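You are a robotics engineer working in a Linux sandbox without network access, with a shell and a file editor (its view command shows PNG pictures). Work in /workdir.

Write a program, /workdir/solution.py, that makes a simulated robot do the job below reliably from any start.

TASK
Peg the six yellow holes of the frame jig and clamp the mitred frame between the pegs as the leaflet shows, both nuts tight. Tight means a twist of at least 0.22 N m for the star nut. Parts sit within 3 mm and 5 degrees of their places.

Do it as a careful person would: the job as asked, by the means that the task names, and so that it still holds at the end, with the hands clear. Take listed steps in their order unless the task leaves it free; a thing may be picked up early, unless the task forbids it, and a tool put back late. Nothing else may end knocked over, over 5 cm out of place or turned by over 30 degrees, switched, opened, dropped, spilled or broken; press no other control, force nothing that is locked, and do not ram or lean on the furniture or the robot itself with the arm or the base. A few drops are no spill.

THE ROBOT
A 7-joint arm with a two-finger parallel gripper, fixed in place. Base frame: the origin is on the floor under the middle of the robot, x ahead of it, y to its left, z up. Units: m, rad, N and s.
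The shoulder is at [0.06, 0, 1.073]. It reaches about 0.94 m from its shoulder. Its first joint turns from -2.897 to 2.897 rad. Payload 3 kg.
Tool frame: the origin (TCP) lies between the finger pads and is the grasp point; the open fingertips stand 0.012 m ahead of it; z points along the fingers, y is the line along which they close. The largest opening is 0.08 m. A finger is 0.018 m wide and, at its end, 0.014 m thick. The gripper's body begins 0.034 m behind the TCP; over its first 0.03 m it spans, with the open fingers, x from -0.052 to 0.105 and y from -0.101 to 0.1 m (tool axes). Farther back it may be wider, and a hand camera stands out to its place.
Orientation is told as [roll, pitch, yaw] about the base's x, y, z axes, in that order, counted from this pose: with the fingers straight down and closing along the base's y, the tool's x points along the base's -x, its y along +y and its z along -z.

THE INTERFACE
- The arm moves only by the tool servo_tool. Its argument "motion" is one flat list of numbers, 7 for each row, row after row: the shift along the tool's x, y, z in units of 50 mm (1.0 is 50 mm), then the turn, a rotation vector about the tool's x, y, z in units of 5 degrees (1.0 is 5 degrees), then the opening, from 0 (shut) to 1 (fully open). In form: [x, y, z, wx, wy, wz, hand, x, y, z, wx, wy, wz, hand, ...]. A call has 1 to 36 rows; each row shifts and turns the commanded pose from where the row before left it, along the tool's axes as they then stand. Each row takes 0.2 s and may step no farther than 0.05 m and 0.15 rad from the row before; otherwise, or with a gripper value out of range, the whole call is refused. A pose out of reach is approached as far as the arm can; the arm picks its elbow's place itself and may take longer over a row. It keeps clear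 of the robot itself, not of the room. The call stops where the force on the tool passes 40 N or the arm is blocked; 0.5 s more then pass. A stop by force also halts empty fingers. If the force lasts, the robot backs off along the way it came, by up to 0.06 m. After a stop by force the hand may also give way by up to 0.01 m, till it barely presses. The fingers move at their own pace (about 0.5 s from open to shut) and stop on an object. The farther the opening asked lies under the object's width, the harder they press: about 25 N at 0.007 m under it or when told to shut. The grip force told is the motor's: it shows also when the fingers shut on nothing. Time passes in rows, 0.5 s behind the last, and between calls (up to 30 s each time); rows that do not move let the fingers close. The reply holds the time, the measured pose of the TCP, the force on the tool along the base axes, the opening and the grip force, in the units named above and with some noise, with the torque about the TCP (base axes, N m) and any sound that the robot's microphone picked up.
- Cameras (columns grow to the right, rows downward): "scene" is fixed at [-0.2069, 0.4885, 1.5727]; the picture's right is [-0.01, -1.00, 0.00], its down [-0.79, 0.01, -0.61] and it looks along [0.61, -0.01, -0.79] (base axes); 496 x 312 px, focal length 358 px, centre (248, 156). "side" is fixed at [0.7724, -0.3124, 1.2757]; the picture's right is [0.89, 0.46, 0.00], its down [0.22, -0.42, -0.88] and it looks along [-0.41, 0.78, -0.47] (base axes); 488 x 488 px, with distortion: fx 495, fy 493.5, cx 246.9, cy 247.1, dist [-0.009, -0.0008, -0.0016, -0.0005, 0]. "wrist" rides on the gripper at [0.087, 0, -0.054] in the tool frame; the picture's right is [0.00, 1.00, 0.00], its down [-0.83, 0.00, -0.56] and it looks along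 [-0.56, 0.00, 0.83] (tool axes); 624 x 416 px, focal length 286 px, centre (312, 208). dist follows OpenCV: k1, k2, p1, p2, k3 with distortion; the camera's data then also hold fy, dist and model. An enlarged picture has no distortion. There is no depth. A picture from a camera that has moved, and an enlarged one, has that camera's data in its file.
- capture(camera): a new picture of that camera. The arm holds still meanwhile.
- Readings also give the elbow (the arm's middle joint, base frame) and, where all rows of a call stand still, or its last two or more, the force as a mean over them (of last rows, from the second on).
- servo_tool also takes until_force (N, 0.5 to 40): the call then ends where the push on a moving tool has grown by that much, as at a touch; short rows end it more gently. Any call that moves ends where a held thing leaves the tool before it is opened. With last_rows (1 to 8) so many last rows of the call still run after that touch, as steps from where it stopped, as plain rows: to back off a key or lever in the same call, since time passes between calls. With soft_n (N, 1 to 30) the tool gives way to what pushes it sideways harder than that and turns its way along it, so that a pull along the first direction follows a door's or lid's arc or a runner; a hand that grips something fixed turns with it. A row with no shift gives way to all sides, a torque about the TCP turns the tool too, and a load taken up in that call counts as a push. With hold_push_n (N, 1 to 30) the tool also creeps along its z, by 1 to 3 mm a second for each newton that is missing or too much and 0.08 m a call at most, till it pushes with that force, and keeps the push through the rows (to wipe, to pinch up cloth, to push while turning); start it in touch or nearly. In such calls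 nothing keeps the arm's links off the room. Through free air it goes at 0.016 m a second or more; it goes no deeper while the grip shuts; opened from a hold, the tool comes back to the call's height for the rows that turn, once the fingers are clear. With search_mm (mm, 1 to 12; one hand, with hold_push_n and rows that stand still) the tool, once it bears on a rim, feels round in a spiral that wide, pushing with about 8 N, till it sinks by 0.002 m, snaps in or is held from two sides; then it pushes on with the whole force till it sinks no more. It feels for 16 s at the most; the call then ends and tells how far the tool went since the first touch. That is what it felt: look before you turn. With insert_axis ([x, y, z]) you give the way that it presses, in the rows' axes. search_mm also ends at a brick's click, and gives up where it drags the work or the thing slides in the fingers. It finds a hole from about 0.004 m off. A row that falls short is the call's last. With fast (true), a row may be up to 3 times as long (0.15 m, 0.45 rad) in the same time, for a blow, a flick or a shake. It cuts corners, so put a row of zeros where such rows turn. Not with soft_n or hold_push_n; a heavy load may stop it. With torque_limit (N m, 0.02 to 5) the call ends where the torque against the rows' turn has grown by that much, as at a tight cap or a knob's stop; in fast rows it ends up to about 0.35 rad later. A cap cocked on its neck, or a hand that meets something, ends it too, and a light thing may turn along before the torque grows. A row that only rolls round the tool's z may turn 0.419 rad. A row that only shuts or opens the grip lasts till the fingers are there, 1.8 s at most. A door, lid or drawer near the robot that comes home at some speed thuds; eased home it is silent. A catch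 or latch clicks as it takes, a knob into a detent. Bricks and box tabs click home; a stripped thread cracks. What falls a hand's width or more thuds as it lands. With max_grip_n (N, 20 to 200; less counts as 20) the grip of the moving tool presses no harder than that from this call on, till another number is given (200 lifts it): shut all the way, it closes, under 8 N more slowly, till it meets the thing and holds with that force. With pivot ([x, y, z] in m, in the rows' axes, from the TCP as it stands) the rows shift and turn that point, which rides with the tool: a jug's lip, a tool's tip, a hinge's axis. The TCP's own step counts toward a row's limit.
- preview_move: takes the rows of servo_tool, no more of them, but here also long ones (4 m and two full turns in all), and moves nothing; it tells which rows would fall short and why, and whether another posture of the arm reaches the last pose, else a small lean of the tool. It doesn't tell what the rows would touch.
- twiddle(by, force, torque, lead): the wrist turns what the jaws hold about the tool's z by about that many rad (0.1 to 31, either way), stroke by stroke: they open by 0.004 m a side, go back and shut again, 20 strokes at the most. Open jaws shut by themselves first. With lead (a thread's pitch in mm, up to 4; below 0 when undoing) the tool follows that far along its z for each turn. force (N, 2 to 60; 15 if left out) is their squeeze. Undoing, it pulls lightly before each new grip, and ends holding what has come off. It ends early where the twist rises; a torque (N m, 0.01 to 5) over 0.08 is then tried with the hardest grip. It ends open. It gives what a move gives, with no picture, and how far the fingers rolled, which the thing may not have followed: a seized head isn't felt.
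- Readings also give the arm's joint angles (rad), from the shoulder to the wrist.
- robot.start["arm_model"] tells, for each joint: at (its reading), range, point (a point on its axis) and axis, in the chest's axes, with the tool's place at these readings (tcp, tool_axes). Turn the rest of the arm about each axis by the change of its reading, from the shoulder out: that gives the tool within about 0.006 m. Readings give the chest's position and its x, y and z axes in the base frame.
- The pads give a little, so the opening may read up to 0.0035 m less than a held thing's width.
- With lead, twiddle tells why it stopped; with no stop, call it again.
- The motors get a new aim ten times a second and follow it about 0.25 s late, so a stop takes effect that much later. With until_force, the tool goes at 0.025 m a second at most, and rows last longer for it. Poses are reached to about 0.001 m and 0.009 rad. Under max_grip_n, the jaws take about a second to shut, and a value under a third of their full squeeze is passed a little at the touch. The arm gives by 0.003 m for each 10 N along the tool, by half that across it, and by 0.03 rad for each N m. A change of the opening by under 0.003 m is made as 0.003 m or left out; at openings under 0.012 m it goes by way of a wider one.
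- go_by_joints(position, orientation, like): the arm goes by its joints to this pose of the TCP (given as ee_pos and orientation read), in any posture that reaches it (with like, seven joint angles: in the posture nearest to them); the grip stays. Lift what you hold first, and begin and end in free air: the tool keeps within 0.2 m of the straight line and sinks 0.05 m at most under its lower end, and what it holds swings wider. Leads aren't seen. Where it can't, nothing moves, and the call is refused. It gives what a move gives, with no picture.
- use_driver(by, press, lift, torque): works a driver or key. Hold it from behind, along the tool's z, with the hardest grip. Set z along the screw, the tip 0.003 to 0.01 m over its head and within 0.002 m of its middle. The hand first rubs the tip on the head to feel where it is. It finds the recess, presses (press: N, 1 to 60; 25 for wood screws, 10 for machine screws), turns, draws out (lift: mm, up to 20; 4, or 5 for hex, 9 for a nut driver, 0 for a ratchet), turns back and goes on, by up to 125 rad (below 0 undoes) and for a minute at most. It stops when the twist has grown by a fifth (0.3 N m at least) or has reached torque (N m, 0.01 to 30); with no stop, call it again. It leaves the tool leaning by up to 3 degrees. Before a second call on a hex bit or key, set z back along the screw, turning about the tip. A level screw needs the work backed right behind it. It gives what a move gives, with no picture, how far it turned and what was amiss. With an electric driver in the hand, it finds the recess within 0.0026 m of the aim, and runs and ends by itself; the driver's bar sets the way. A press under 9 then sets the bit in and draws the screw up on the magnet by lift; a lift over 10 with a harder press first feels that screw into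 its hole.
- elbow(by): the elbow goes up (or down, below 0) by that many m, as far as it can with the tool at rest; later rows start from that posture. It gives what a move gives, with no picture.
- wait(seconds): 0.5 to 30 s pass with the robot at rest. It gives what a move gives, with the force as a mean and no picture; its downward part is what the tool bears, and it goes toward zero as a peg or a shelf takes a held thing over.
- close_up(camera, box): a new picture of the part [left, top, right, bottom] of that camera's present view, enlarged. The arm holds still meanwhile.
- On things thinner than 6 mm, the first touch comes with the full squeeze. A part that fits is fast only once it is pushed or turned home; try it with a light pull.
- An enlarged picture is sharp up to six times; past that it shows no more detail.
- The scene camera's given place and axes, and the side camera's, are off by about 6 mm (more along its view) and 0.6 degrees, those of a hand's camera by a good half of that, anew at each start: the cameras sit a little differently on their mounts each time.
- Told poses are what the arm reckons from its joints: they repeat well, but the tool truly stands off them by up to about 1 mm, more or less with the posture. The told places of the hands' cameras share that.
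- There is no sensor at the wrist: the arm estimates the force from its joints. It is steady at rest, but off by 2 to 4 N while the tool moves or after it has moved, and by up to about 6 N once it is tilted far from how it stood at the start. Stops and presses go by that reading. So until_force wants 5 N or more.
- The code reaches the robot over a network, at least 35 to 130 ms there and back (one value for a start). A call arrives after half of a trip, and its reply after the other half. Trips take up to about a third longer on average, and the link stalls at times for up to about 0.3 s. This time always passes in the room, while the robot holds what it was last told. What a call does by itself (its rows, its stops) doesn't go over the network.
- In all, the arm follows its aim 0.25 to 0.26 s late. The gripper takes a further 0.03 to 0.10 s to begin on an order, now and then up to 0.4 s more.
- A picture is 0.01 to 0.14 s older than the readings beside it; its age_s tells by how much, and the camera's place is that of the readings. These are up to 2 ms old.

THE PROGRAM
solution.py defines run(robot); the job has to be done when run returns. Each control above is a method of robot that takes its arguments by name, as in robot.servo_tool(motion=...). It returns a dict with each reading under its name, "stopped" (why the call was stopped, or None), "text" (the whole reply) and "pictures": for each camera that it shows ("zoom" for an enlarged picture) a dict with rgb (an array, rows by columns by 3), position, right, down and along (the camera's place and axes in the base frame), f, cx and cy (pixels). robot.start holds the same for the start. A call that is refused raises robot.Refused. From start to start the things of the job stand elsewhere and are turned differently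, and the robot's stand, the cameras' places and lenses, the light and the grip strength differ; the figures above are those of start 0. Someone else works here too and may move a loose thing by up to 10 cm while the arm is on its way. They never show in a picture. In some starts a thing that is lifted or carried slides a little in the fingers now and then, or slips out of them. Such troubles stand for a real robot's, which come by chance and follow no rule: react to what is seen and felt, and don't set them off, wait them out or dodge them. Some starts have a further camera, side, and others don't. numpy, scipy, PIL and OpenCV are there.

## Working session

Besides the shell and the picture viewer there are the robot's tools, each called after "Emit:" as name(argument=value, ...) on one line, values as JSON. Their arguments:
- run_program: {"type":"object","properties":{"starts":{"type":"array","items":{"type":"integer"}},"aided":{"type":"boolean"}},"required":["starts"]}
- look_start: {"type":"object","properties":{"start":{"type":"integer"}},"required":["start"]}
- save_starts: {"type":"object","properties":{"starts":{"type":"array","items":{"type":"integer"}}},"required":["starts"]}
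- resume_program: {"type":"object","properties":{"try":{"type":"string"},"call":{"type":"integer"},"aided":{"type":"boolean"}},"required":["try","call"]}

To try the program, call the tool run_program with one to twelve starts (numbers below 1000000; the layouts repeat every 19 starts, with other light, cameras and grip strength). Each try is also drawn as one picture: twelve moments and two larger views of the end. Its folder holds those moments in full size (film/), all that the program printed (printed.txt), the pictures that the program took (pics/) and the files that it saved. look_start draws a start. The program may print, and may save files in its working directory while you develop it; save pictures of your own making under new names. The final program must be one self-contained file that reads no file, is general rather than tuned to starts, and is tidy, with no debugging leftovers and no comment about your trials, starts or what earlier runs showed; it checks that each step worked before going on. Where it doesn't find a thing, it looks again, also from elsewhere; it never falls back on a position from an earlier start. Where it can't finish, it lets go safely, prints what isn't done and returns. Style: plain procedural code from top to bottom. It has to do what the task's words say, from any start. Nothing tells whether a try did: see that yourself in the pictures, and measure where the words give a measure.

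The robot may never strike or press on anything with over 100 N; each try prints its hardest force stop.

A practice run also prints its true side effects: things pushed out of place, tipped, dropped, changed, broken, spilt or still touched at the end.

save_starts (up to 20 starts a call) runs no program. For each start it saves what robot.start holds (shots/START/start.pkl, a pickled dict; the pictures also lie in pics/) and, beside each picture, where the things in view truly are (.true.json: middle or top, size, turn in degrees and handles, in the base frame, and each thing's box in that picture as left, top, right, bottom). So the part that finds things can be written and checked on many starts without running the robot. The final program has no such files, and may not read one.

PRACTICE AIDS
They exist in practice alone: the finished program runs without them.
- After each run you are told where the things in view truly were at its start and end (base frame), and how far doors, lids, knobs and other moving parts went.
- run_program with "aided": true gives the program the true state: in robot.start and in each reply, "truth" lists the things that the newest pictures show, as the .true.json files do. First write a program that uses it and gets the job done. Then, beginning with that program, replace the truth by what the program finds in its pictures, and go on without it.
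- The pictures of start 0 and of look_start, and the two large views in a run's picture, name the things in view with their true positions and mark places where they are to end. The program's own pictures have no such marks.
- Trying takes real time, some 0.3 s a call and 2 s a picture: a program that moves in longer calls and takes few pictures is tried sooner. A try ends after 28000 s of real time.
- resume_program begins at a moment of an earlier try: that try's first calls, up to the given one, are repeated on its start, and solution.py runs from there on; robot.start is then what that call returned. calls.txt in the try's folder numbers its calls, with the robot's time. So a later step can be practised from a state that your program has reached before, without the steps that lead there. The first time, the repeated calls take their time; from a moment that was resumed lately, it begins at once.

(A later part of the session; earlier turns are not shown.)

```bash
cd /workdir; cat src/g_find.py src/h_stray.py
```

```text
# ---------------------------------------------------------------- finding the parts
# A part is a dict: its kind, its frame, the seat that it has been put in, if any, and whether it has
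# gone astray, so that it may rest on other things and in any way.

def cells():
    """The middles of the map's cells in the jig's frame, at the height of the plate's top."""
    x, y = np.meshgrid(*[np.arange(low, high, CELL) for low, high in zip(MAP_LOW, MAP_HIGH)])
    return np.dstack([x, y, 0 * x])


def to_map(points):
    return (apply(inverse(world["jig"]), points)[..., :2] - MAP_LOW) / CELL


def fill(image, pixels, value=1):
    cv2.fillConvexPoly(image, cv2.convexHull(np.clip(pixels * 8, -30000, 30000).round().astype(np.int32)), value, shift=3)
    return image


def grown(mask, radius):
    return cv2.dilate(mask, cv2.getStructuringElement(cv2.MORPH_ELLIPSE, (2 * round(radius) + 1,) * 2))


def tints(view):
    """Red against blue, green against both, and brightness, all as logarithms."""
    if "tints" not in view:
        red, green, blue = np.log(cv2.GaussianBlur(view["rgb"].astype(np.float32), (0, 0), 0.9) + 4).transpose(2, 0, 1)
        view["tints"] = np.dstack([red - blue, 2 * green - red - blue, (red + green + blue) / 3])
    return view["tints"]


def learn_wood(views):
    """The bench's colour, from the band round the jig."""
    grid = cells()
    gap = (np.abs(grid[..., :2]) - PLATE_HALF).max(2)
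    band = apply(world["jig"], grid[(gap > 0.02) & (gap < 0.1)] - [0, 0, PLATE_HEIGHT])
    seen = [sample(tints(view), project(view, band))[sample(covered(view, []), project(view, band), 1) == 0] for view in views]
    world["wood"] = np.median(np.concatenate(seen), 0).astype(np.float32)


def colour_map(view, colour):
    """How surely each pixel is grey, or orange, and not the wood of the bench.

    Seen from low down the wood has a broad grey sheen; "plain grey" is what stands out from that too.
    """
    if colour not in view:
        warmth, green, _ = (tints(view) - world["wood"]).transpose(2, 0, 1)
        sheen = cv2.morphologyEx(cv2.GaussianBlur(-warmth, (0, 0), 4), cv2.MORPH_OPEN, np.ones((75, 75), np.uint8))
        view["grey"] = np.clip((-warmth - 0.13) / 0.2, 0, 1)
        view["plain grey"] = np.clip((-warmth - np.clip(sheen, 0, 0.2) - 0.13) / 0.2, 0, 1)
        view["orange"] = np.clip(((warmth - green) / 2 - 0.17) / 0.14, 0, 1)
    return view[colour]


def rack_solids():
    return [world["rack"]] if "rack" in world else []


def known_solids(without=None):
    parts = [solid for part in world["parts"] if part is not without and part["frame"] is not None
             for solid in solids_of(part["kind"], part["frame"])]
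    return jig_solids(world["jig"]) + parts


def top_of(kind, matrix):
    corners = np.concatenate(solids_of(kind, matrix))
    return corners[corners[:, 2] > corners[:, 2].max() - 0.004]


def likeness(views, kind, matrix, solids):
    """How well the top has the part's colour and the surroundings have not, and how many views saw it."""
    scores, weights = [], []
    for view in views:
        blank = np.zeros(view["rgb"].shape[:2], np.uint8)
        scale = view["f"] / np.linalg.norm(matrix[:3, 3] - view["camera"][:3, 3])
        top, whole = fill(blank.copy(), project(view, top_of(kind, matrix))), blank.copy()
        for solid in solids_of(kind, matrix):
            fill(whole, project(view, solid))
        top = cv2.erode(top, np.ones((3, 3), np.uint8)) > 0
        inside = top & (covered(view, [s for s in solids if s[:, 2].max() > matrix[2, 3] + 0.004], 2) == 0)
        around = (grown(whole, 1 + 0.005 * scale) > grown(whole, 1 + 0.001 * scale)) & (covered(view, solids, 2) == 0)
        if "bench" in world:
            ground = on_plane(view, np.argwhere(around)[:, ::-1], world["jig"][2, 3] - PLATE_HEIGHT)
            around[around] = sample(world["bench"], to_map(ground)) > 0
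        if inside.sum() > 15 and around.sum() > 15:
            colour = colour_map(view, SHAPES[kind]["colour"])
            other = np.maximum(colour_map(view, "plain grey"), colour_map(view, "orange") * (kind == "bridge"))
            scores.append(colour[inside].mean() - 2 * other[around].mean())
            weights.append(min(1, inside.sum() / (scale ** 2 * SHAPES[kind]["length"] * 0.014)))
    if not scores:
        return 0.0, 0.0
    return float(np.average(scores, weights=weights * np.exp(2 * np.array(scores)))), sum(weights)


def resting_frame(kind, rotation, floor=0.0):
    """A part so turned that rests this high over the bench, as a frame over the origin of the jig's plate."""
    return frame([0, 0, floor - PLATE_HEIGHT - (SHAPES[kind]["points"] @ rotation[2]).min()], rotation)


def resting_frames(kind, toppled):
    """The ways in which a part can rest: as it is laid out, and if toppled also as it can fall."""
    quarter = math.pi / 2
    falls = {"peg": [[0, 0, 0], [0, quarter, 0], [math.pi, 0, 0]], "bridge": [[quarter, 0, 0]],
             "nut": [[quarter, 0, 0], [1.01, 0, 0], [math.pi, 0, 0]]}.get(kind, [[quarter, 0, 0], [-quarter, 0, 0]])
    return [resting_frame(kind, np.eye(3), RACK_FLOOR * (kind == "peg")),
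            *[resting_frame(kind, turned(turn)) for turn in falls if toppled]]


def candidates(views, kind, rest, solids):
    """Frames at which a level map of the part's colour matches the outline of its top, the best first."""
    top = top_of(kind, rest)
    points = apply(world["jig"], cells() + [0, 0, top[:, 2].max()])
    fused = np.full(points.shape[:2], 2, np.float32)
    for view in views:
        colour = np.where(covered(view, solids, 1), 2, colour_map(view, SHAPES[kind]["colour"])).astype(np.float32)
        fused = np.minimum(fused, sample(colour, project(view, points), 2))
    fused[fused > 1.01] = 0
    if "clutter" in world:
        fused[(world["clutter"] > 0.015) | (grown(world["bench"], 8) == 0)] *= 0.4
    size = round(max(SHAPES[kind]["length"], SHAPES[kind]["height"]) / 2 / CELL) + 14
    round_top = kind in ROUND and abs(rest[2, 2]) > 0.9
    best, best_yaw = np.full(fused.shape, -1, np.float32), np.zeros(fused.shape)
    for yaw in [0] if round_top else np.radians(np.arange(0, 360, 4)):
        turn, blank = level_frame(0, 0, 0, yaw), np.zeros((2 * size + 1,) * 2, np.uint8)
        inside = fill(blank.copy(), apply(turn, top)[:, :2] / CELL + size)
        whole = fill(blank, np.concatenate(solids_of(kind, turn @ rest))[:, :2] / CELL + size)
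        around = grown(whole, 5) - grown(whole, 1)
        match = cv2.filter2D(fused, -1, (inside / inside.sum() - 1.5 * around / around.sum()).astype(np.float32),
                             borderType=cv2.BORDER_CONSTANT)
        best_yaw[match > best] = yaw
        best = np.maximum(best, match)
    peaks = np.argwhere((best == ndimage.maximum_filter(best, 11)) & (best > 0.4) & (np.abs(cells()[..., 0]) < PART_RANGE))
    return [world["jig"] @ level_frame(*(MAP_LOW + CELL * np.array(cell[::-1])), 0, best_yaw[cell]) @ rest
            for cell in sorted(map(tuple, peaks), key=lambda cell: -best[cell])]


def higher(solids, matrix):
    return [solid for solid in solids if solid[:, 2].max() > matrix[2, 3]]


def fit_resting(views, kind, matrix, solids, reaches):
    """Fit a part that rests on something level: it can only slide and turn."""
    spin = 1e-6 if kind == "peg" and abs(matrix[2, 2]) > 0.9 else 0.3
    return fit_part(views, kind, matrix, frame(matrix[:3, 3]), [0.005, 0.005, 0.0002, 1e-6, 1e-6, spin], reaches,
                    higher(solids, matrix))


def views_of(views, matrix):
    """The views that show this place."""
    return [view for view in views if sample(covered(view, []), project(view, matrix[None, :3, 3]), 1)[0] == 0]


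def overlap(one, other):
    outlines = [cv2.convexHull(np.concatenate(solids_of(part["kind"], part["frame"]))[:, :2].astype(np.float32) * 1000)
                for part in (one, other)]
    return cv2.intersectConvexConvex(*outlines)[0] > 0.2 * min(map(cv2.contourArea, outlines))


def missing(kind):
    return SHAPES[kind]["count"] - sum(part["kind"] == kind for part in world["parts"])


def twins(kind, rest):
    """The turns on the bench that the outline of a part's top does not tell apart."""
    if kind in ROUND and abs(rest[2, 2]) > 0.9:
        return (0, 0.35, 0.7) if kind == "nut" else (0,)
    return (0,) if kind == "bridge" else (0, math.pi)


def end_support(views, kind, matrix, solids):
    """How well the views bear out the ends of a long part, or None if they do not show them."""
    _, support, samples = fit_part(views, kind, matrix, matrix, [1e-6] * 6, (2,), solids, 0)
    return support if samples > 8 else None


def judge(views, kind, guess, solids, reaches=(4, 2)):
    """Fit a resting part from a guess. Gives how well the views bear it out, from 0 to 1, and its frame."""
    matrix, support, _ = fit_resting(views, kind, guess, solids, reaches)
    score, seen = likeness(views, kind, matrix, solids)
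    if score < 0.3 or seen < 0.5:
        return 0.0, matrix
    ends = support if kind in ROUND else end_support(views, kind, matrix, higher(solids, matrix)) or 0
    return float(2 * score + support + ends) / 4, matrix


def mark_changes(view, before):
    """Note in a view how surely each pixel shows a thing that an earlier view from its place did not, and if it can tell.

    Where a part lay in the earlier view, wood is expected now.
    """
    pixels = np.dstack(np.meshgrid(*map(np.arange, view["rgb"].shape[1::-1])))
    earlier = project(before, on_plane(view, pixels, world["jig"][2, 3] - 0.02))
    change = tints(view) - sample(tints(before), earlier)
    change = np.linalg.norm((change - np.median(change, (0, 1))) * [1, 0.6, 0.45], axis=2)
    not_wood, vacated = np.maximum(colour_map(view, "grey"), colour_map(view, "orange")), sample(before["parts"], earlier, 1)
    tells = 1 - vacated * covered(view, jig_solids(world["jig"]))
    view["change"] = np.float32(np.dstack([np.where(vacated, not_wood, np.clip((change - 0.08) / 0.1, 0, 1)) * tells, tells]))


def novelty(points):
    """How surely something has come to each of these points since the first survey; a half where no view tells."""
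    fixed = len(jig_solids(world["jig"]))
    solids = known_solids()[fixed:] + higher(known_solids()[:fixed] + rack_solids(), frame(points.reshape(-1, 3).mean(0)))
    sums = np.array([0.35, 0.7])
    for view in world["second survey"]:
        sums = sums + sample(view["change"] * (1 - covered(view, solids, 2))[..., None], project(view, points))
    return sums[..., 0] / sums[..., 1]


def can_rest(kind, matrix):
    """Tells whether a part can rest here: on the bench, within the arm's reach and clear of the jig's plate."""
    outline = apply(inverse(world["jig"]) @ matrix, SHAPES[kind]["points"])[:, :2]
    in_reach = np.linalg.norm((matrix[:3, 3] - arm["shoulder"])[:2]) < arm["upper_arm"] + arm["forearm"] + arm["hand_length"]
    on_bench = "bench" not in world or sample(world["bench"], to_map(matrix[:3, 3] + circle(0.004))).all()
    return in_reach and on_bench and (np.abs(outline) - PLATE_HALF).max(1).min() > -0.006


def tempered(merit, matrix):
    """The merit of a sighting; one that is not sure loses some where earlier ones at its place came to nothing."""
    return merit - 0.06 * sum(np.linalg.norm(place - matrix[:3, 3]) < 0.015 for place in world["doubts"] if merit < SURE)


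def sightings(views, kind, rest, solids, taken):
    """Parts of a kind that seem to rest so, each with its merit. Places where the taken ones lie are passed over."""
    found = []
    for guess in candidates(views, kind, rest, solids):
        sure = [part for merit, part in found if merit > SURE]
        if len(sure) >= missing(kind) or len(found) >= missing(kind) + 8:
            break
        near = views_of(views, guess)
        if near and can_rest(kind, guess) and not any(overlap(dict(kind=kind, frame=guess), part) for part in taken + sure):
            merit, matrix = max((judge(near, kind, frame(guess[:3, 3], turned([0, 0, turn]) @ guess[:3, :3]), solids)
                                 for turn in twins(kind, rest)), key=lambda fit: fit[0])
            found.append((tempered(merit, matrix), dict(kind=kind, frame=matrix, seat=None, astray=False)))
    return found


def find_parts(views, least, toppled):
    """Add to the known parts the missing ones that these views bear out at least so well."""
    for kinds in (["peg"], ["bridge"], ["long tube", "short tube"], ["nut"]):
        solids, found = known_solids(), []
        for kind in filter(missing, kinds):
            taken = [part for merit, part in found if merit > SURE]
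            for rest in resting_frames(kind, toppled):
                found += sightings(views, kind, rest, solids, taken)
        for merit, part in sorted(found, key=lambda entry: -entry[0]):
            if merit > least and missing(part["kind"]) and not any(overlap(part, other) for other in world["parts"]):
                world["parts"].append(part)


# ---------------------------------------------------------------- finding a part that has fallen on other things

def edge_nearness(view):
    """For each of twelve directions, how near each pixel is to an edge that runs that way."""
    if "nearness" not in view:
        image = cv2.GaussianBlur(edge_image(view), (0, 0), 0.9)
        light = image[..., :1] + 0.02
        across, down = [np.int16(cv2.Sobel(image, -1, *order) / light * 500) for order in ((1, 0), (0, 1))]
        edges = cv2.Canny(across, down, 160, 320, L2gradient=True) > 0
        angle = np.angle(((down - 1j * across) ** 2).sum(2)) / 2
        hidden, maps = covered(view, []) > 0, []
        for direction in np.arange(12) * math.pi / 12:
            distance = cv2.distanceTransform(np.uint8(~edges | (np.abs(wrap(angle - direction, math.pi)) > 0.3)), cv2.DIST_L2, 3)
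            maps.append(np.where(hidden, 0.4, np.exp(-(distance / 3) ** 2)))
        view["nearness"] = np.array(maps, np.float32)
    return view["nearness"]


def edge_match(view, kind, rotation, places):
    """How well the edges of a part so turned would lie on those in the view, at each of these places."""
    matrix = frame(places.mean(0), rotation)
    edges = edges_of(kind)(view, matrix)
    edges = edges[np.linspace(0, len(edges) - 1, 30).astype(int)]
    ways = project(view, apply(matrix, edges[:, :3] + 1e-4 * edges[:, 3:6])) - project(view, apply(matrix, edges[:, :3]))
    directions = np.round(np.angle(ways @ [1, 1j]) * 12 / math.pi).astype(int) % 12
    local = np.float32(apply(inverse(view["camera"]), places))[:, None] + np.float32(edges[:, :3] @ rotation.T @ view["camera"][:3, :3])
    nearness = edge_nearness(view)
    columns, rows = [np.clip(local[..., k] / local[..., 2] * view["f"] + view["centre"][k] + 0.5, 0, size - 1).astype(int)
                     for k, size in enumerate(nearness.shape[:0:-1])]
    return nearness[directions, rows, columns].mean(1)


def ground_map(without=None):
    """The heights of the known things on which a part can come to rest, with the plate's holes."""
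    heights = np.full(np.round((MAP_HIGH - MAP_LOW) / FINE_CELL).astype(int)[::-1], -PLATE_HEIGHT, np.float32)
    solids = [*known_solids(without), *rack_solids()]
    holes = [apply(world["jig"], circle(HOLE_RADIUS, -0.02, 16, hole)) for hole in np.r_[PLAIN_HOLES, YELLOW_HOLES]]
    for solid in [solids[0], *holes, *sorted(solids[1:], key=lambda solid: solid[:, 2].max())]:
        fill(heights, to_map(solid) * CELL / FINE_CELL, solid[:, 2].max() - world["jig"][2, 3])
    return cv2.erode(heights, cv2.getStructuringElement(cv2.MORPH_ELLIPSE, (5, 5)))


def novelty_map():
    """For each cell of the map, how surely something new rests there."""
    grid = cells()
    ground = ground_map()[map_cells(apply(world["jig"], grid).reshape(-1, 3))].reshape(grid.shape[:2])
    layers = [cv2.blur(novelty(apply(world["jig"], grid + [0, 0, z])), (6, 6)) * (np.abs(z - ground - 0.02) < 0.016)
              for z in np.arange(0.01, 0.1, 0.008) - PLATE_HEIGHT]
    return np.max(layers, 0) * (world["bench"] > 0) * (world["leaflets"] < 0.03)


def fallen_poses(kind, point):
    """The ways in which a part can rest round a point: rotations, each with the places where it can be turned so."""
    steps = np.arange(-120, 121, 3)
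    row, column = [int(index[0]) + 220 for index in map_cells(point[None])]
    ground = np.pad(ground_map(), 220, "edge")
    level = np.dstack(np.meshgrid(column + steps - 220, row + steps - 220)) * FINE_CELL + MAP_LOW
    points = SHAPES[kind]["points"]
    points = points[np.unique(np.round(points / [0.007 if kind in ROUND else 0.01, 0.008, 0.008]), axis=0, return_index=True)[1]]

    def resting(rotation):
        return np.max([ground[row + round(y / FINE_CELL) - 120:, column + round(x / FINE_CELL) - 120:][:241:3, :241:3] - z
                       for x, y, z in points @ rotation.T], 0)

    def places(heights, where):
        return apply(world["jig"], np.dstack([level, heights])[where])

    if kind in ROUND:
        for tilt in np.radians(np.arange(0, 181, 15)):
            for yaw in np.linspace(0, 2 * math.pi, max(1, round(20 * math.sin(tilt))), endpoint=False):
                rotation = turned([0, 0, yaw]) @ turned([0, tilt, 0])
                heights = resting(rotation)
                yield world["jig"][:3, :3] @ rotation, places(heights, heights < 0.07)
        return
    for yaw in np.radians(np.arange(0, 180, 4)):
        rotations = [turned([0, 0, yaw]) @ turned([0, tilt, 0]) for tilt in np.radians(np.arange(-55, 56, 5))]
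        heights = np.array([resting(rotation) for rotation in rotations])
        for rotation, height, lowest in zip(rotations, heights, heights < heights.min(0) + 0.001):
            for quarters in range(2 if kind == "bridge" else 4) if lowest.any() else ():
                yield world["jig"][:3, :3] @ rotation @ turned([quarters * math.pi / 2, 0, 0]), places(height, lowest)


def squared(kind, matrix):
    """The frame of a long part without its roll, which the pictures tell badly and the closing fingers take out."""
    face = matrix @ footing(dict(kind=kind, frame=matrix)) @ frame([0, 0, SHAPES[kind]["height"] / 2])
    return right_way_up(face @ nudge([0, 0, 0, -math.atan2(face[2, 1], face[2, 2]), 0, 0]) @ inverse(face) @ matrix)


def judge_fallen(views, kind, guess, ground):
    """Fit a part that may lie any way. Gives how well the views and its resting bear it out, from 0 to 1, and its frame."""
    def over_ground(points):
        return points[:, 2] - world["jig"][2, 3] - ground[map_cells(points)]

    def in_sight(view, points):
        way = view["camera"][:3, 3] - points
        steps = points + way / way[:, 2:] * np.arange(0.004, 0.09, 0.004)[:, None, None]
        return (over_ground(steps.reshape(-1, 3)) > 0).reshape(-1, len(points)).all(0)

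    about, spread = guess, [0.005] * 3 + [0.2, 0.2, 1e-6 if kind == "peg" else 0.2]
    if len(views) == 1:
        about, spread = frame(guess[:3, 3]), [0.002, 0.002, 0.0001, 1e-6, 1e-6, 1e-6]
    matrix, support, samples = fit_part(views, kind, guess, about, spread, (6, 3, 2), in_sight=in_sight)
    if kind not in ROUND:
        support = (2 * support + fit_part(views, kind, matrix, matrix, [1e-6] * 6, (2,), lengthwise=0, in_sight=in_sight)[1]) / 3
    heights, core = [over_ground(apply(matrix, SHAPES[kind]["points"] * scale)) for scale in (1, 0.55)]
    afloat, buried = np.clip(40 * (heights.min() - 0.002), 0, 0.15), ((heights < -0.004) | (core < -0.004)).mean() > 0.5
    return support * min(1, samples / 50) - afloat - buried, matrix if kind in ROUND else squared(kind, matrix)


def fallen_sighting(views, kind, point):
    """The merit and the frame of the likeliest way in which a missing part of this kind rests near a point."""
    guesses, tried, ground, found = [], [], ground_map(), []
    for rotation, places in fallen_poses(kind, point):
        scores = np.zeros(len(places))
        for view, keep in zip(views, (1500, 300, 60, 20, 8)):
            scores = scores + edge_match(view, kind, rotation, places)
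            best = np.argsort(-scores)[:keep]
            scores, places = scores[best], places[best]
        guesses += [(score, frame(place, rotation)) for score, place in zip(scores[:8], places)]
    for _, guess in sorted(guesses, key=lambda entry: -entry[0]):
        if len(tried) < 25 and all(displacement(kind, guess, other) > 0.008 for other in tried):
            tried.append(guess)
    seats = [world["jig"] @ seat_frames(kind)[seat] for seat in free_seats(kind)]
    if kind == "bridge":
        seats = [seat @ level_frame(0, 0, 0, turn) for seat in seats for turn in np.arange(-0.6, 0.61, 0.1)]
    for guess in tried + [frame([0, 0, THREAD_RUN * (kind == "nut")]) @ seat for seat in seats]:
        merit, matrix = judge_fallen(views, kind, guess, ground)
        in_clutter = np.mean(sample(world["clutter"], to_map(apply(matrix, SHAPES[kind]["points"]))) > 0.015)
        found.append((tempered(merit - 0.25 * in_clutter, matrix), matrix))
    return max(found, key=lambda entry: entry[0])
```

```bash
cd /workdir; cat src/h_plan.py
```

```text
# ---------------------------------------------------------------- room for the hand
# Heights on the map count from the top of the jig's plate.

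def learn_rack():
    """The pegs' rack, as a bar under the row of pegs."""
    row = np.array([part["frame"][:3, 3] for part in world["parts"] if part["kind"] == "peg"])
    if len(row) >= 2:
        along = np.linalg.svd(row[:, :2] - row[:, :2].mean(0))[2][0]
        bar = level_frame(*row[:, :2].mean(0), world["jig"][2, 3] - PLATE_HEIGHT, math.atan2(along[1], along[0]))
        ends = apply(inverse(bar), row)[:, 0]
        world["rack"] = apply(bar, box_corners((ends.min() - 0.024, ends.max() + 0.024), (-0.02, 0.02), (0, RACK_HEIGHT)))


def bench_outline(wood):
    """The bench on the map: what its bare wood spans, behind the straight front edge at which most of it begins."""
    rows, columns = np.indices(wood.shape)
    seen = wood.any(0)
    fronts = [wood.argmax(0)[seen] - slope * columns[0, seen] for slope in BENCH_SLOPES]
    _, slope, front = max(((np.abs(starts - start) < 1.5).sum(), slope, start)
                          for slope, starts in zip(BENCH_SLOPES, fronts) for start in starts[::5])
    wood = wood * (rows - slope * columns > front - 1.5)
    return fill(np.zeros_like(wood), np.argwhere(wood)[:, ::-1].astype(float))


def learn_clutter(views):
    """The bench, the leaflets that lean back at its rear, and how high other things can stand at most.

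    A thing can reach up to where some view sees the bare bench behind it.
    """
    grid, solids, states, kernel = cells(), known_solids() + rack_solids(), [], np.ones((3, 3), np.uint8)
    for view in views:
        warmth, _, brightness = (tints(view) - world["wood"]).transpose(2, 0, 1)
        dark_wood = cv2.morphologyEx(((warmth > 0.1) & (brightness < -0.5)).astype(np.uint8), cv2.MORPH_OPEN, np.ones((11, 11)))
        odd = (colour_map(view, "grey") > 0.5) | (dark_wood > 0)
        states.append(np.where(covered(view, solids, 4), 2, odd * (1 - 0.1 * (brightness > 0.3))).astype(np.float32))

    def state_at(height):
        points = apply(world["jig"], grid + [0, 0, height - PLATE_HEIGHT])
        return np.min([sample(state, project(view, points), 2) for view, state in zip(views, states)], 0)

    def things(state, where):
        return cv2.morphologyEx(((state > 0.5) & (state < 1.01) & where).astype(np.uint8), cv2.MORPH_OPEN, kernel) > 0

    ground = state_at(0)
    bench = bench_outline(cv2.morphologyEx((ground < 0.3).astype(np.uint8), cv2.MORPH_OPEN, kernel, iterations=5))
    blobs, count = ndimage.label(things(ground, grid[..., 1] > PLATE_HALF[1]))
    leaflets, clutter = np.zeros((2, *ground.shape), np.float32)
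    for blob in (blobs == label for label in range(1, count + 1)):
        if blob.sum() * CELL ** 2 > 0.006 and (ground[blob] < 0.95).mean() > 0.4:
            leaflets = np.maximum(leaflets, np.minimum(np.maximum.accumulate(blob, axis=0).cumsum(0) * CELL * LEAFLET_SLOPE, 0.27))
    standing = things(ground, ((bench > 0) | (grid[..., 1] > 0)) & (leaflets == 0))
    for height in np.arange(0.01, 0.27, 0.01):
        clutter[standing] = height
        state = state_at(height)
        standing &= state > 0.5
        if height < LOW_THINGS:
            standing |= things(state, grown(np.uint8(leaflets > 0), 16) + grown(1 - bench, 6) == 0)
    world.update(bench=bench, leaflets=leaflets, clutter=clutter)


def height_maps(without=None):
    """Fine maps of what stands about.

    They hold the heights of known things with a narrow and a wide margin, those of the clutter's foot and top,
    and how far the bare ground reaches round each cell.
    """
    size = tuple(np.round((MAP_HIGH - MAP_LOW) / FINE_CELL).astype(int))
    known, clutter = [cv2.warpAffine(world[name].astype(np.float32), np.eye(2, 3) * CELL / FINE_CELL, size) - PLATE_HEIGHT
                      for name in ("leaflets", "clutter")]
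    bench = cv2.resize(world["bench"], size, interpolation=cv2.INTER_NEAREST) > 0
    before_bench = (bench.cumsum(0) == 0) & bench.any(0)
    known[before_bench] = clutter[before_bench] = -0.2
    solids = np.full_like(known, -1)
    for solid in sorted([*known_solids(without), *rack_solids()], key=lambda solid: solid[:, 2].max()):
        fill(solids, to_map(solid) * CELL / FINE_CELL, solid[:, 2].max() - world["jig"][2, 3])
    known, clutter = np.maximum(known, solids), grown(clutter, 3)
    bare = bench & (np.maximum(known, clutter) < 0.002 - PLATE_HEIGHT)
    return dict(narrow=grown(known, 1), wide=grown(known, 6), foot=np.minimum(clutter, LOW_THINGS - PLATE_HEIGHT), top=clutter,
                ground=cv2.distanceTransform(bare.astype(np.uint8), cv2.DIST_L2, 5) * FINE_CELL)


def map_cells(points):
    limit = np.round((MAP_HIGH - MAP_LOW) / FINE_CELL) - 1
    return tuple(np.clip(to_map(points) * CELL / FINE_CELL, 0, limit).round().astype(int).T[::-1])


def room_round(points, maps):
    return maps["ground"][map_cells(points)].min()


def gaps(points, maps):
    """How high the lowest of these points is over each of the maps."""
    under, heights = map_cells(points), points[:, 2] - world["jig"][2, 3]
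    return {name: (heights - maps[name][under]).min() for name in ("narrow", "wide", "foot", "top")}


def hand_body():
    shell = box_surface((-0.021, 0.021), (-0.102, 0.102), (-0.105, -0.034), 0.006)
    shell[:, 0] *= np.interp(shell[:, 2], [-0.075, -0.034], [1.55, 1])
    wrist = [circle(0.055, z, 24) for z in np.arange(-0.26, -0.1, 0.015)]
    fittings = [box_surface(x, (-0.02, 0.02), (-0.09, z), 0.008)
                for x, z in (((-0.052, -0.028), -0.0435), ((0.03, 0.07), -0.058), ((0.07, 0.105), -0.044))]
    return np.concatenate([shell, *wrist, *fittings])


HAND_BODY = hand_body()
FINGER = box_surface((-0.009, 0.009), (0, 0.014), (-0.034, 0.012), 0.0045)
FINGER[:, :2] *= np.c_[np.interp(FINGER[:, 2], [-0.022, -0.005], [1.17, 1]), np.interp(FINGER[:, 2], [-0.022, -0.005], [1.85, 1])]


def hand_points(opening):
    finger = FINGER + [0, opening / 2, 0]
    return np.concatenate([HAND_BODY, finger, finger * [1, -1, 1]])


def crowding(points, maps):
    """A cost for points of the hand or of its load being here; infinite where they would hit a known thing."""
    gap = gaps(points, maps)
    if gap["narrow"] < 0.0015:
        return math.inf
    return 0.7 * (gap["wide"] < 0) + 3 * (gap["foot"] < 0) + 0.4 * (gap["top"] < 0) + 25 * max(0, -gap["top"])


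def pose_cost(tool, opening, maps):
    pose = tool_pose(tool)
    if not (reachable(pose) and reachable(raised(pose, HOVER))):
        return math.inf
    knocks = sum(np.linalg.norm((pose - other)[:2]) < 0.012 and np.linalg.norm((pose - other)[3:]) < 0.25 for other in world["knocks"])
    strain = 0.3 * (spare_reach(pose) < 0.02) + 0.2 * (spare_roll(pose) < 0.4) + 8 * max(0, 0.15 - spare_bend(pose)) ** 2
    return crowding(apply(tool, hand_points(opening)), maps) + strain + 2 * knocks


# ---------------------------------------------------------------- choosing grips
# A grip is the tool's frame in the frame of the part.

def seat_frames(kind):
    """The places of this kind of part in the jig's frame."""
    if kind == "peg":
        return [level_frame(x, y, 0.008, 0) for x, y in YELLOW_HOLES]
    if kind == "long tube":
        return [level_frame(0, -0.052, 0.01, 0), level_frame(0, 0.052, 0.01, math.pi)]
    if kind == "short tube":
        return [level_frame(0.077, 0, 0.01, math.pi / 2), level_frame(-0.077, 0, 0.01, -math.pi / 2)]
    return [level_frame(x, y, 0.028 if kind == "bridge" else 0.047, math.pi / 2) for x, y in STUDS]


def spins(kind):
    """The turns about its upright axis that leave a part looking the same."""
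    count = {"peg": 24, "nut": 6, "bridge": 2}.get(kind, 1)
    return [level_frame(0, 0, 0, 2 * math.pi * k / count) for k in range(count)]


def seated(kind):
    return [part for part in world["parts"] if part["kind"] == kind and part["seat"] is not None]


def free_seats(kind):
    return sorted(set(range(SHAPES[kind]["count"])) - {part["seat"] for part in seated(kind)})


def fingertip_drop(pitch):
    return 0.012 * math.cos(pitch) + 0.009 * abs(math.sin(pitch))


def upright(part):
    return part["frame"][2, 2] > 0.8


def footing(part):
    """The frame, in the part's own, from which it is gripped.

    Its z is that of the face that looks up; for a fallen round part it is level, with its x towards the part's top.
    """
    matrix = part["frame"]
    if part["kind"] not in ROUND:
        quarters = round(math.atan2(matrix[2, 1], matrix[2, 2]) / (math.pi / 2))
        return nudge([0, 0, 0, -quarters * math.pi / 2, 0, 0])
    if upright(part):
        return np.eye(4)
    along = matrix[:3, 2 if matrix[2, 2] > -0.95 else 0]
    return inverse(matrix) @ level_frame(*matrix[:3, 3], math.atan2(along[1], along[0]))


def grip_width(kind, grip):
    return np.ptp(SHAPES[kind]["points"] @ grip[:3, 1])


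def grips(part):
    """All ways to hold a part, each with its cost and whether it serves to seat the part or to set it upright."""
    kind, shape = part["kind"], SHAPES[part["kind"]]
    base = footing(part)
    heights = apply(inverse(base), shape["points"])[:, 2]
    steps = round(shape["span"] / 0.004)
    shifts, usual, shallowest = np.arange(-steps, steps + 1) * 0.004, heights.max() - GRIP_DEPTH[kind], heights.max() + 0.002
    turns = spins(kind if kind in ROUND and abs(base[2, 2]) > 0.95 else "bridge")
    if kind == "nut" and part.get("astray") and len(turns) > 2:
        turns = spins("peg")
    if kind in ROUND and not upright(part):
        along = (shape["height"] / 2 - GRIP_DEPTH[kind]) * base[2, :3]
        shifts, usual = [along[0]], max(along[2], heights.max() - 0.026)
        shallowest = usual + 0.007
        if kind == "peg" and part.get("astray"):
            shifts += [along[0] - 0.012, along[0] - 0.006, along[0] + 0.006, along[0] + 0.011]
    depths = 1 if kind in ROUND and not part.get("astray") else 2
    for shift, turn, pitch, shallow in itertools.product(shifts, turns, PITCHES, range(depths)):
        height = max(shallowest if shallow else usual, heights.min() + fingertip_drop(pitch) + 0.003)
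        grip = base @ frame([shift, 0, height]) @ turn @ tool_frame([0, 0, 0, 0, pitch, 0])
        cost = (shift / 0.025) ** 2 + (pitch / 0.35) ** 2 + 0.1 * abs(pitch) + 0.9 * shallow
        if upright(part):
            end_unseen = apply(inverse(grip), shape["points"])[:, 0].max() > CAMERA_PLACE[0] + 0.01
            serves = abs(shift) <= SEATING_SHIFT[kind] and abs(pitch) <= SEATING_PITCH[kind] and not (shallow and kind in ROUND)
            yield grip, cost + 0.5 * end_unseen, serves
        elif kind in ROUND:
            serves = pitch > 0.75 and (base @ turn)[2, 0] > -0.1 and shift == shifts[0] and not shallow
            yield grip, 2 - 2 * pitch if serves else 1 + abs(pitch) + 50 * abs(shift - shifts[0]) + 0.5 * shallow, serves
        else:
            serves = -shift * turn[0, 0] > 0.034 and pitch <= 0
            yield grip, 50 * abs(abs(shift) - 0.044) + 2 * abs(pitch + 0.25) + shallow if serves else cost, serves
    if kind in ROUND:
        yield from end_grips(part)


def end_grips(part):
    """The ways to hold a round part that lies on its side by its two flat ends; they serve only to move it."""
    base = footing(part)
    lowest = apply(inverse(base), SHAPES[part["kind"]]["points"])[:, 2].min()
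    for turn, pitch in itertools.product((math.pi / 2, -math.pi / 2), PITCHES) if abs(part["frame"][2, 2]) < 0.3 else ():
        yield base @ tool_frame([0, 0, max(0, lowest + fingertip_drop(pitch) + 0.003), 0, pitch, turn]), 2 + abs(pitch), False


def seats_at_once(part):
    """Tells whether a part can go from where it lies to its seat in one grip."""
    return upright(part) or part["kind"] == "peg" and part["frame"][2, 2] > -0.3


def widest_opening(width, tool, maps):
    """The opening with which to come down round a part of this width, and the cost of that."""
    return min((pose_cost(tool, width + play, maps) + cost, width + play) for play, cost in ((0.016, 0), (0.010, 0.3), (0.005, 0.9)))[::-1]


def best_seat(kind, grip, maps):
    """The cost, the number and the frame (in the jig's) of the best free seat for a part that is held so."""
    options = []
    for seat in free_seats(kind)[:1 if kind == "peg" else None]:
        for spin in spins(kind)[::2 if kind == "peg" else 1]:
            place = seat_frames(kind)[seat] @ spin
            tool = world["jig"] @ place @ grip
            swing = abs(tool_pose(tool)[5] - arm["aim"][5])
            options.append((pose_cost(tool, SHAPES[kind]["width"] + RELEASE_PLAY, maps) + 0.03 * swing, seat, place))
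    return min(options, key=lambda option: option[0])


def best_grip(part, maps, serving):
    """The cost, the grip and the opening of the best way to pick a part up, if need be of those that serve."""
    best = math.inf, None, None
    for grip, cost, serves in sorted(grips(part), key=lambda option: option[1]):
        if cost >= best[0]:
            break
        if serves or not serving:
            tool = part["frame"] @ grip
            opening, extra = widest_opening(grip_width(part["kind"], grip), tool, maps)
            roll, _, yaw = tool_pose(tool)[3:]
            cost += extra + 3 * roll ** 2 + 0.03 * abs(yaw - arm["aim"][5])
            if serving and seats_at_once(part) and cost < best[0]:
                cost += best_seat(part["kind"], grip, maps)[0]
            if cost < best[0]:
                best = cost, grip, opening
    return best


def rolling_frames(part, grip, maps):
    """The frames through which a long part is rolled from its side, with the held end out over the bench's edge.

    The last is the one in which it then lies flat. Gives None if there is no room.
    """
    kind, shift, options = part["kind"], grip[0, 3], []
    points, opening = SHAPES[kind]["points"], grip_width(kind, grip) + 0.02
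    for x, slant, way, out in itertools.product(np.arange(-0.3, 0.31, 0.025), (0, 0.3, -0.3, 0.55, -0.55), (1, -1), (0.015, 0.021)):
        edge = MAP_LOW[1] + CELL * world["bench"][:, round((x - MAP_LOW[0]) / CELL)].argmax()
        level = world["jig"] @ level_frame(x, edge - out, 0, slant - math.copysign(math.pi / 2, shift)) @ frame([-shift, 0, 0])
        frames = [level @ resting_frame(kind, turned([way * roll, 0, 0]) @ lie_of(part)) for roll in (*ROLLS, math.pi / 2)]
        frames[-1] = right_way_up(frames[-1])
        borne = abs(shift) * math.cos(slant) - out
        if borne > 0.013 and spare_roll(tool_pose(frames[0] @ grip)) > 1.4:
            tools = [frames[0] @ grip, frames[3] @ grip, frames[-2] @ grip, frames[-2] @ grip @ frame([0, 0, -0.035])]
            hand = apply(tools[-1], HAND_BODY)
            over_stand = hand[np.linalg.norm(hand[:, :2], axis=1) < STAND_RADIUS, 2] < frames[0][2, 3] + 0.02
            if not over_stand.any() and crowding(apply(frames[-1], points) + [0, 0, 0.003], maps) < 0.1:
                cost = max(pose_cost(tool, opening, maps) for tool in tools) - 30 * min(borne, 0.025)
                options.append((cost + 0.5 * np.linalg.norm((frames[0] - part["frame"])[:3, 3]), frames))
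    options = [(cost + best_grip(dict(kind=kind, frame=frames[-1]), maps, True)[0], frames)
               for cost, frames in sorted(options, key=lambda option: option[0])[:10] if cost < 3]
    return min(options, key=lambda option: option[0], default=(0, None))[1]


def right_way_up(matrix):
    """The upright frame of a long part that lies flat; upside down it looks the same."""
    return matrix if matrix[2, 2] > -0.5 else matrix @ nudge([0, 0, 0, 0, math.pi, 0])


def lie_of(part):
    """How a part is to be turned to rest on the bench with the same side up as now."""
    return footing(part)[:3, :3].T


def resting_spots(kind, rest, maps, near):
    """Frames on the bare bench for a part, the roomy ones first and of these the nearest."""
    options = []
    for x, y in itertools.product(np.arange(-0.4, 0.41, 0.025), np.arange(-0.2, 0.21, 0.025)):
        if room_round(apply(world["jig"], [[x, y, 0]]), maps) > 0.02:
            for yaw in np.arange(8) * math.pi / 4:
                matrix = world["jig"] @ level_frame(x, y, 0, yaw) @ rest
                room = room_round(apply(matrix, SHAPES[kind]["points"]), maps)
                if room > 0.01:
                    options.append((np.linalg.norm(matrix[:2, 3] - near[:2]) - 12 * min(room, 0.035), matrix))
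    return [matrix for _, matrix in sorted(options, key=lambda option: option[0])]


def drag_way(part, tool, maps, arrived):
    """The shifts, step by step, by which the tool can slide a part to where it has arrived, or None."""
    body = apply(part["frame"], SHAPES[part["kind"]]["points"])
    axes = turned([0, 0, heading(part["frame"])])[:, :2] * 0.01
    queue, done = [(0, [(0, 0)], room_round(body, maps))], {(0, 0)}
    while queue:
        cost, way, room = heapq.heappop(queue)
        if len(way) > 2 and room > 0.008 and all(arrived(frame(axes @ cell) @ part["frame"]) for cell in way[-2:]):
            return [axes @ cell for cell in way]
        for step in itertools.product((-1, 0, 1), repeat=2):
            cell = way[-1][0] + step[0], way[-1][1] + step[1]
            if cell not in done and math.hypot(*cell) < 35:
                done.add(cell)
                new_room = room_round(body + axes @ cell, maps)
                if new_room >= min(room, 0.005):
                    extra = pose_cost(frame(axes @ cell) @ tool, DRAG_OPENING, maps) + 0.02 / (new_room + 0.002)
                    if extra < math.inf:
                        heapq.heappush(queue, (cost + math.hypot(*step) * (1 + extra), way + [cell], new_room))
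    return None


def best_drag(part, maps):
    """The tool's frames for sliding a long part by its top to where it can be gripped, or None."""
    kind = part["kind"]
    top = level_frame(*part["frame"][:2, 3], top_of(kind, part["frame"])[:, 2].max(), heading(part["frame"]))
    presses = [top @ tool_frame([0, 0, fingertip_drop(pitch), 0, pitch, yaw])
               for pitch in (0, 0.3, -0.2, 0.5) for yaw in (math.pi / 2, -math.pi / 2)]
    presses = [tool for tool in presses if pose_cost(tool, DRAG_OPENING, maps) < 3]
    plain = sorted(grips(part), key=lambda option: option[1])
    for choice, limit in (([grip for grip, _, fit in plain if fit][:12], 0.5), ([grip for grip, _, _ in plain[::7]], 1.1)):
        for tool in presses[:3] if choice else []:
            way = drag_way(part, tool, maps, lambda matrix: any(
                pose_cost(matrix @ grip, SHAPES[kind]["width"] + 0.016, maps) < limit for grip in choice))
            if way:
                return [frame(shift) @ tool for shift in way]
    return None
```

```bash
cd /workdir; cat src/i_look.py
```

```text
# ---------------------------------------------------------------- going about the bench

def forget(part):
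    world["parts"] = [other for other in world["parts"] if other is not part]


def give_up_on(part):
    """Forget a part that was not as it seemed, and trust later sightings at its place less."""
    world["doubts"].append(part["frame"][:3, 3])
    forget(part)


def check_hold():
    part = arm["held"]
    if part and arm["opening"] < grip_width(part["kind"], part["grip"]) - 0.008:
        arm["held"] = None
        forget(part)
        raise Trouble(f"the {part['kind']} slipped out of the fingers")


def go(*goals, **options):
    """A move that must not meet anything."""
    arrived = move(*goals, **options)
    if not arrived and not arm["reply"]["stopped"] and np.linalg.norm((arm["pose"] - goals[-1])[:3]) < 0.02:
        arrived = move(goals[-1], rest=1)
    if not arrived:
        move(rest=2)
    check_hold()
    if not arrived:
        world["knocks"].append(np.array(goals[-1]))
        raise Trouble("the arm did not get through")


def way_cost(way, points, maps):
    cost = 0
    for start, goal in zip(way, way[1:]):
        count = math.ceil(max(np.linalg.norm((goal - start)[:3]) / 0.015, np.linalg.norm((goal - start)[3:]) / 0.12))
        for pose in np.linspace(start, goal, count + 1)[:-1]:
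            gap = gaps(apply(tool_frame(pose), points), maps)
            cost += 60 * max(0, 0.014 - gap["wide"]) + 6 * max(0, 0.005 - gap["top"])
            cost += (spare_reach(pose) < 0.004) + 0.2 * max(0, 0.35 - spare_bend(pose))
    return cost


def right_the_arm():
    """As the arm works its elbow drifts sideways, and it may wind itself round the shoulder or the wrist. Undo that."""
    robot, (_, lift, lean, _, twist, *_) = arm["robot"], arm["reply"]["joint angles"]
    if abs(math.sin(lift) * math.sin(lean)) > ELBOW_LEAN and abs(twist) < WOUND_UP:
        note(robot.elbow(by=0.2))
    if np.abs(arm["reply"]["joint angles"])[[2, 4]].max() > WOUND_UP:
        place = apply(world["jig"], [0, -0.04, 0.22])
        pose, hinge = np.r_[place, 0, 0, azimuth(place)], level_frame(*arm["shoulder"], azimuth(arm["aim"]))
        swing = max(0, place[2] - 0.05 - arm["aim"][2]) / np.linalg.norm((arm["aim"][:3] - arm["shoulder"])[:2])
        move(tool_pose(hinge @ nudge([0, 0, 0, 0, -0.85 * swing, 0]) @ inverse(hinge) @ tool_frame(arm["aim"]), arm["aim"][5]))
        if abs(twist) < WOUND_UP:
            move(pose)
            note(robot.elbow(by=0.2))
        with contextlib.suppress(robot.Refused):
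            note(robot.go_by_joints(position=place.tolist(), orientation=pose[3:].tolist(),
                                    like=[azimuth(place), 0, 0, 2, 0, 1, 0]))
        arm["aim"] = arm["pose"].copy()
    check_hold()


def travel(goal, hand=None):
    """Go to a pose over what stands on the bench: as low as is safe, and drawn back from the leaflet if need be."""
    right_the_arm()
    start, maps, part = arm["aim"], height_maps(), arm["held"]
    points = hand_points(max(arm["opening"], hand or 0))
    if part:
        points = np.r_[points, apply(inverse(part["grip"]), SHAPES[part["kind"]]["points"] - [0, 0, 0.006])]
    best = math.inf, None
    for height, pull in itertools.product((0, 0.06, 0.075, 0.09, 0.105, 0.13, 0.17, 0.23), (0, 0.06, 0.14)):
        ends = [at_height(pose, max(pose[2], world["jig"][2, 3] + height)) for pose in (start, goal)]
        back = np.r_[-pull * world["jig"][:3, 1], 0, 0, 0]
        way = [ends[0], ends[0] + back, ends[1] + back, ends[1]] if pull else ends
        cost = 2 * (height + pull)
        if cost < best[0]:
            best = min(best, (cost + way_cost(way, points, maps), way), key=lambda option: option[0])
    way = [*best[1], goal]
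    corners = [pose for before, pose in zip([start, *way], way) if np.abs(pose - before).max() > 1e-4] or [goal]
    go(*np.repeat(corners, 2, axis=0), hand=hand)


# ---------------------------------------------------------------- looking about

def first_sight():
    """A rough frame of the jig: from the first pictures, or else from views round the robot."""
    views = [view_of(picture, camera == "wrist") for camera, picture in arm["robot"].start["pictures"].items()]
    start = arm["aim"].copy()
    for swing in (0, 0.45, 0.9, 0.2, -0.45, -0.9, None):
        jig, rings = max(map(jig_from_rings, views), key=lambda sight: sight[1])
        if rings >= 4:
            return jig
        if swing is not None:
            bearing = azimuth(start) + swing
            place = arm["shoulder"][:2] + 0.45 * np.array([math.cos(bearing), math.sin(bearing)])
            go(np.r_[place, start[2], 0, 0, bearing], rest=1)
            views = [capture(), capture("scene")]
    raise Trouble("the jig is nowhere to be seen")


def survey_views(jig, aside, carry):
    """Pictures of the jig and of the bench round it; aside turns each view by that angle."""
    views = []
    for x, y, distance, turn, pitch in SURVEY:
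        pose = viewpoint(apply(jig, [x, y, -0.03]), distance, heading(jig) + math.pi / 2 + turn + aside,
                         np.arange(pitch, -0.4, -0.1))
        if pose is not None:
            carry(pose, hand=FULL_OPENING)
            views.append(capture())
    return views


def survey():
    """Find the jig, the true seat of the hand camera, the parts, and what else stands about."""
    def straight(pose, hand):
        go(pose, hand=hand, rest=1)

    jig, seen = first_sight(), []
    for aside in (0, 0.15, -0.15):
        if len(seen) < 3:
            views = survey_views(jig, aside, straight)
            seen += jig_traces(views, jig)
    if len(seen) < 3:
        raise Trouble("the jig does not show clearly in the hand camera")
    jig, arm["mount"] = calibrate(seen, jig)
    for view in views:
        view["camera"] = view["told"] @ arm["mount"]
    world.update(jig=jig, parts=[])
    learn_wood(views)
    find_parts(views, 0.8, False)
    for aside, least in ((0.3, 0.77), (-0.3, 0.68)):
        if any(map(missing, SHAPES)):
            views = survey_views(jig, aside, straight)
            review(views, least, False)
    learn_rack()
    learn_clutter(views)


def confirm(part, views, within=0.02):
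    """Bring the frame of a resting part up to date. Tells whether the views show it within this way of where it was."""
    if part["astray"]:
        merit, matrix = judge_fallen(views, part["kind"], part["frame"], ground_map(part))
    else:
        merit, matrix = judge(views, part["kind"], part["frame"], known_solids(part), (8, 4, 2))
    there = merit > (FAINT if part["astray"] else LIKELY) and np.linalg.norm((matrix - part["frame"])[:3, 3]) < within
    if there:
        part["frame"] = matrix
    return there


def review(views, least=LIKELY, toppled=True):
    """Forget the loose parts that are not where they were, and find the missing ones."""
    for part in world["parts"]:
        near = views_of(views, part["frame"]) if part["seat"] is None else []
        if near and likeness(near, part["kind"], part["frame"], known_solids(part))[1] > 0.6 and not confirm(part, near):
            forget(part)
    find_parts(views, least, toppled)


def views_round(point, distance, count):
    """Pictures of a place from up to this many sides."""
    maps, options, views = height_maps(), [], []
    for turn in (0, 0.9, -0.9, 1.6, -1.6):
        pose = viewpoint(point, distance, azimuth(point) + turn, np.arange(0.35, -0.4, -0.1))
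        if pose is not None:
            options.append((crowding(apply(tool_frame(raised(pose, -0.02)), hand_points(FULL_OPENING)), maps) + 0.1 * abs(turn), pose))
    for cost, pose in sorted(options, key=lambda option: option[0])[:count]:
        if cost < 2:
            travel(pose, FULL_OPENING)
            views.append(capture())
    return views


def adopt(sighted, least):
    """Add to the known parts the best of these sightings that have this merit, as far as their kind is missing."""
    for merit, part in sorted(sighted, key=lambda entry: -entry[0]):
        if merit > least and missing(part["kind"]) and not any(
                np.linalg.norm((part["frame"] - other["frame"])[:3, 3]) < 0.012 for other in world["parts"]):
            world["parts"].append(part)


def look_for_fallen(point, sighted):
    """Look at a place from all sides for missing parts. Clear sightings are adopted, the others kept in the list."""
    views = views_round(np.r_[point[:2], world["jig"][2, 3] - 0.01], 0.27, 5) if any(map(missing, SHAPES)) else []
    for kind in filter(missing, SHAPES) if len(views) > 1 else ():
        merit, matrix = fallen_sighting(views, kind, point[:3])
        sighted.append((merit, dict(kind=kind, frame=matrix, seat=None, astray=True)))
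        adopt(sighted, CLEAR)


def look_again(point):
    """Look over the bench near a point. While a part is missing, look on top of things too, and farther, and less strictly."""
    views, sighted = views_round(np.r_[point[:2], world["jig"][2, 3] - 0.03], 0.3, 3), []
    review(views, SURE)
    look_for_fallen(point, sighted)
    find_parts(views, LIKELY, True)
    for aside, least, x in ((0, 0.8, 0), (-0.3, LIKELY, -0.2), (0.3, LIKELY, 0.2)):
        if any(map(missing, SHAPES)):
            review(survey_views(world["jig"], aside, travel), least)
            look_for_fallen(apply(world["jig"], [x, 0, 0]), sighted)
            adopt([entry for entry in sighted if entry[1]["kind"] in ROUND], 0.62)
    adopt(sighted, FAINT + 0.05)


def look_at_hold(part):
    """See how the part sits in the fingers. Gives the jig's frame as the same picture shows it."""
    view, kind = capture(), part["kind"]
    expected, tube = view["tool"] @ inverse(part["grip"]), kind.endswith("tube")

    def fit(start, spread, lengthwise=1.0):
        about = view["tool"] @ nudge(start)
        matrix, support, _ = fit_part([view], kind, about @ inverse(part["grip"]), about, spread, (7, 4, 2), (), lengthwise)
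        ends = end_support([view], kind, matrix, ()) if tube else None
        return support if ends is None else (2 * support + ends) / 3, matrix

    def slid(x, z, pitch):
        merit, matrix = fit([x, 0, z, 0, pitch, 0], [0.003, 0.0004, 0.003, 0.003, 0.05, 0.003])
        return merit - 3 * displacement(kind, matrix, expected), matrix

    merit, matrix = fit(np.zeros(6), [0.0012, 0.0004, 0.0008, 0.003, 0.01, 0.003], 0.005 if tube else 1)
    merit = slid(0, 0, 0)[0] if tube else merit
    if merit < 0.75:
        starts = itertools.product((0, -0.006, 0.006, -0.012, 0.012), (0, 0.006), (0, -0.12, 0.12, -0.25, 0.25))
        best, moved = max(itertools.starmap(slid, starts), key=lambda entry: entry[0])
        if best > max(merit + 0.08, 0.6):
            matrix = moved
    part["grip"] = inverse(matrix) @ view["tool"]
    return jig_in(view, solids_of(kind, matrix))


def jig_in(view, solids):
    """The jig's frame as one picture shows it; it differs a little with the arm's posture."""
    spread = [0.001] * 3 + [0.002] * 3
    jig, support, samples = fit_shape([view], world["jig"], jig_edges, spread, (5, 3, 2), known_solids()[2:] + solids)
    return jig if support * samples > 25 else world["jig"]


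def displacement(kind, one, other):
    """How far the farthest point of a part lies from itself in two frames."""
    points = SHAPES[kind]["points"]
    return np.linalg.norm(apply(one, points) - apply(other, points), axis=1).max()
```

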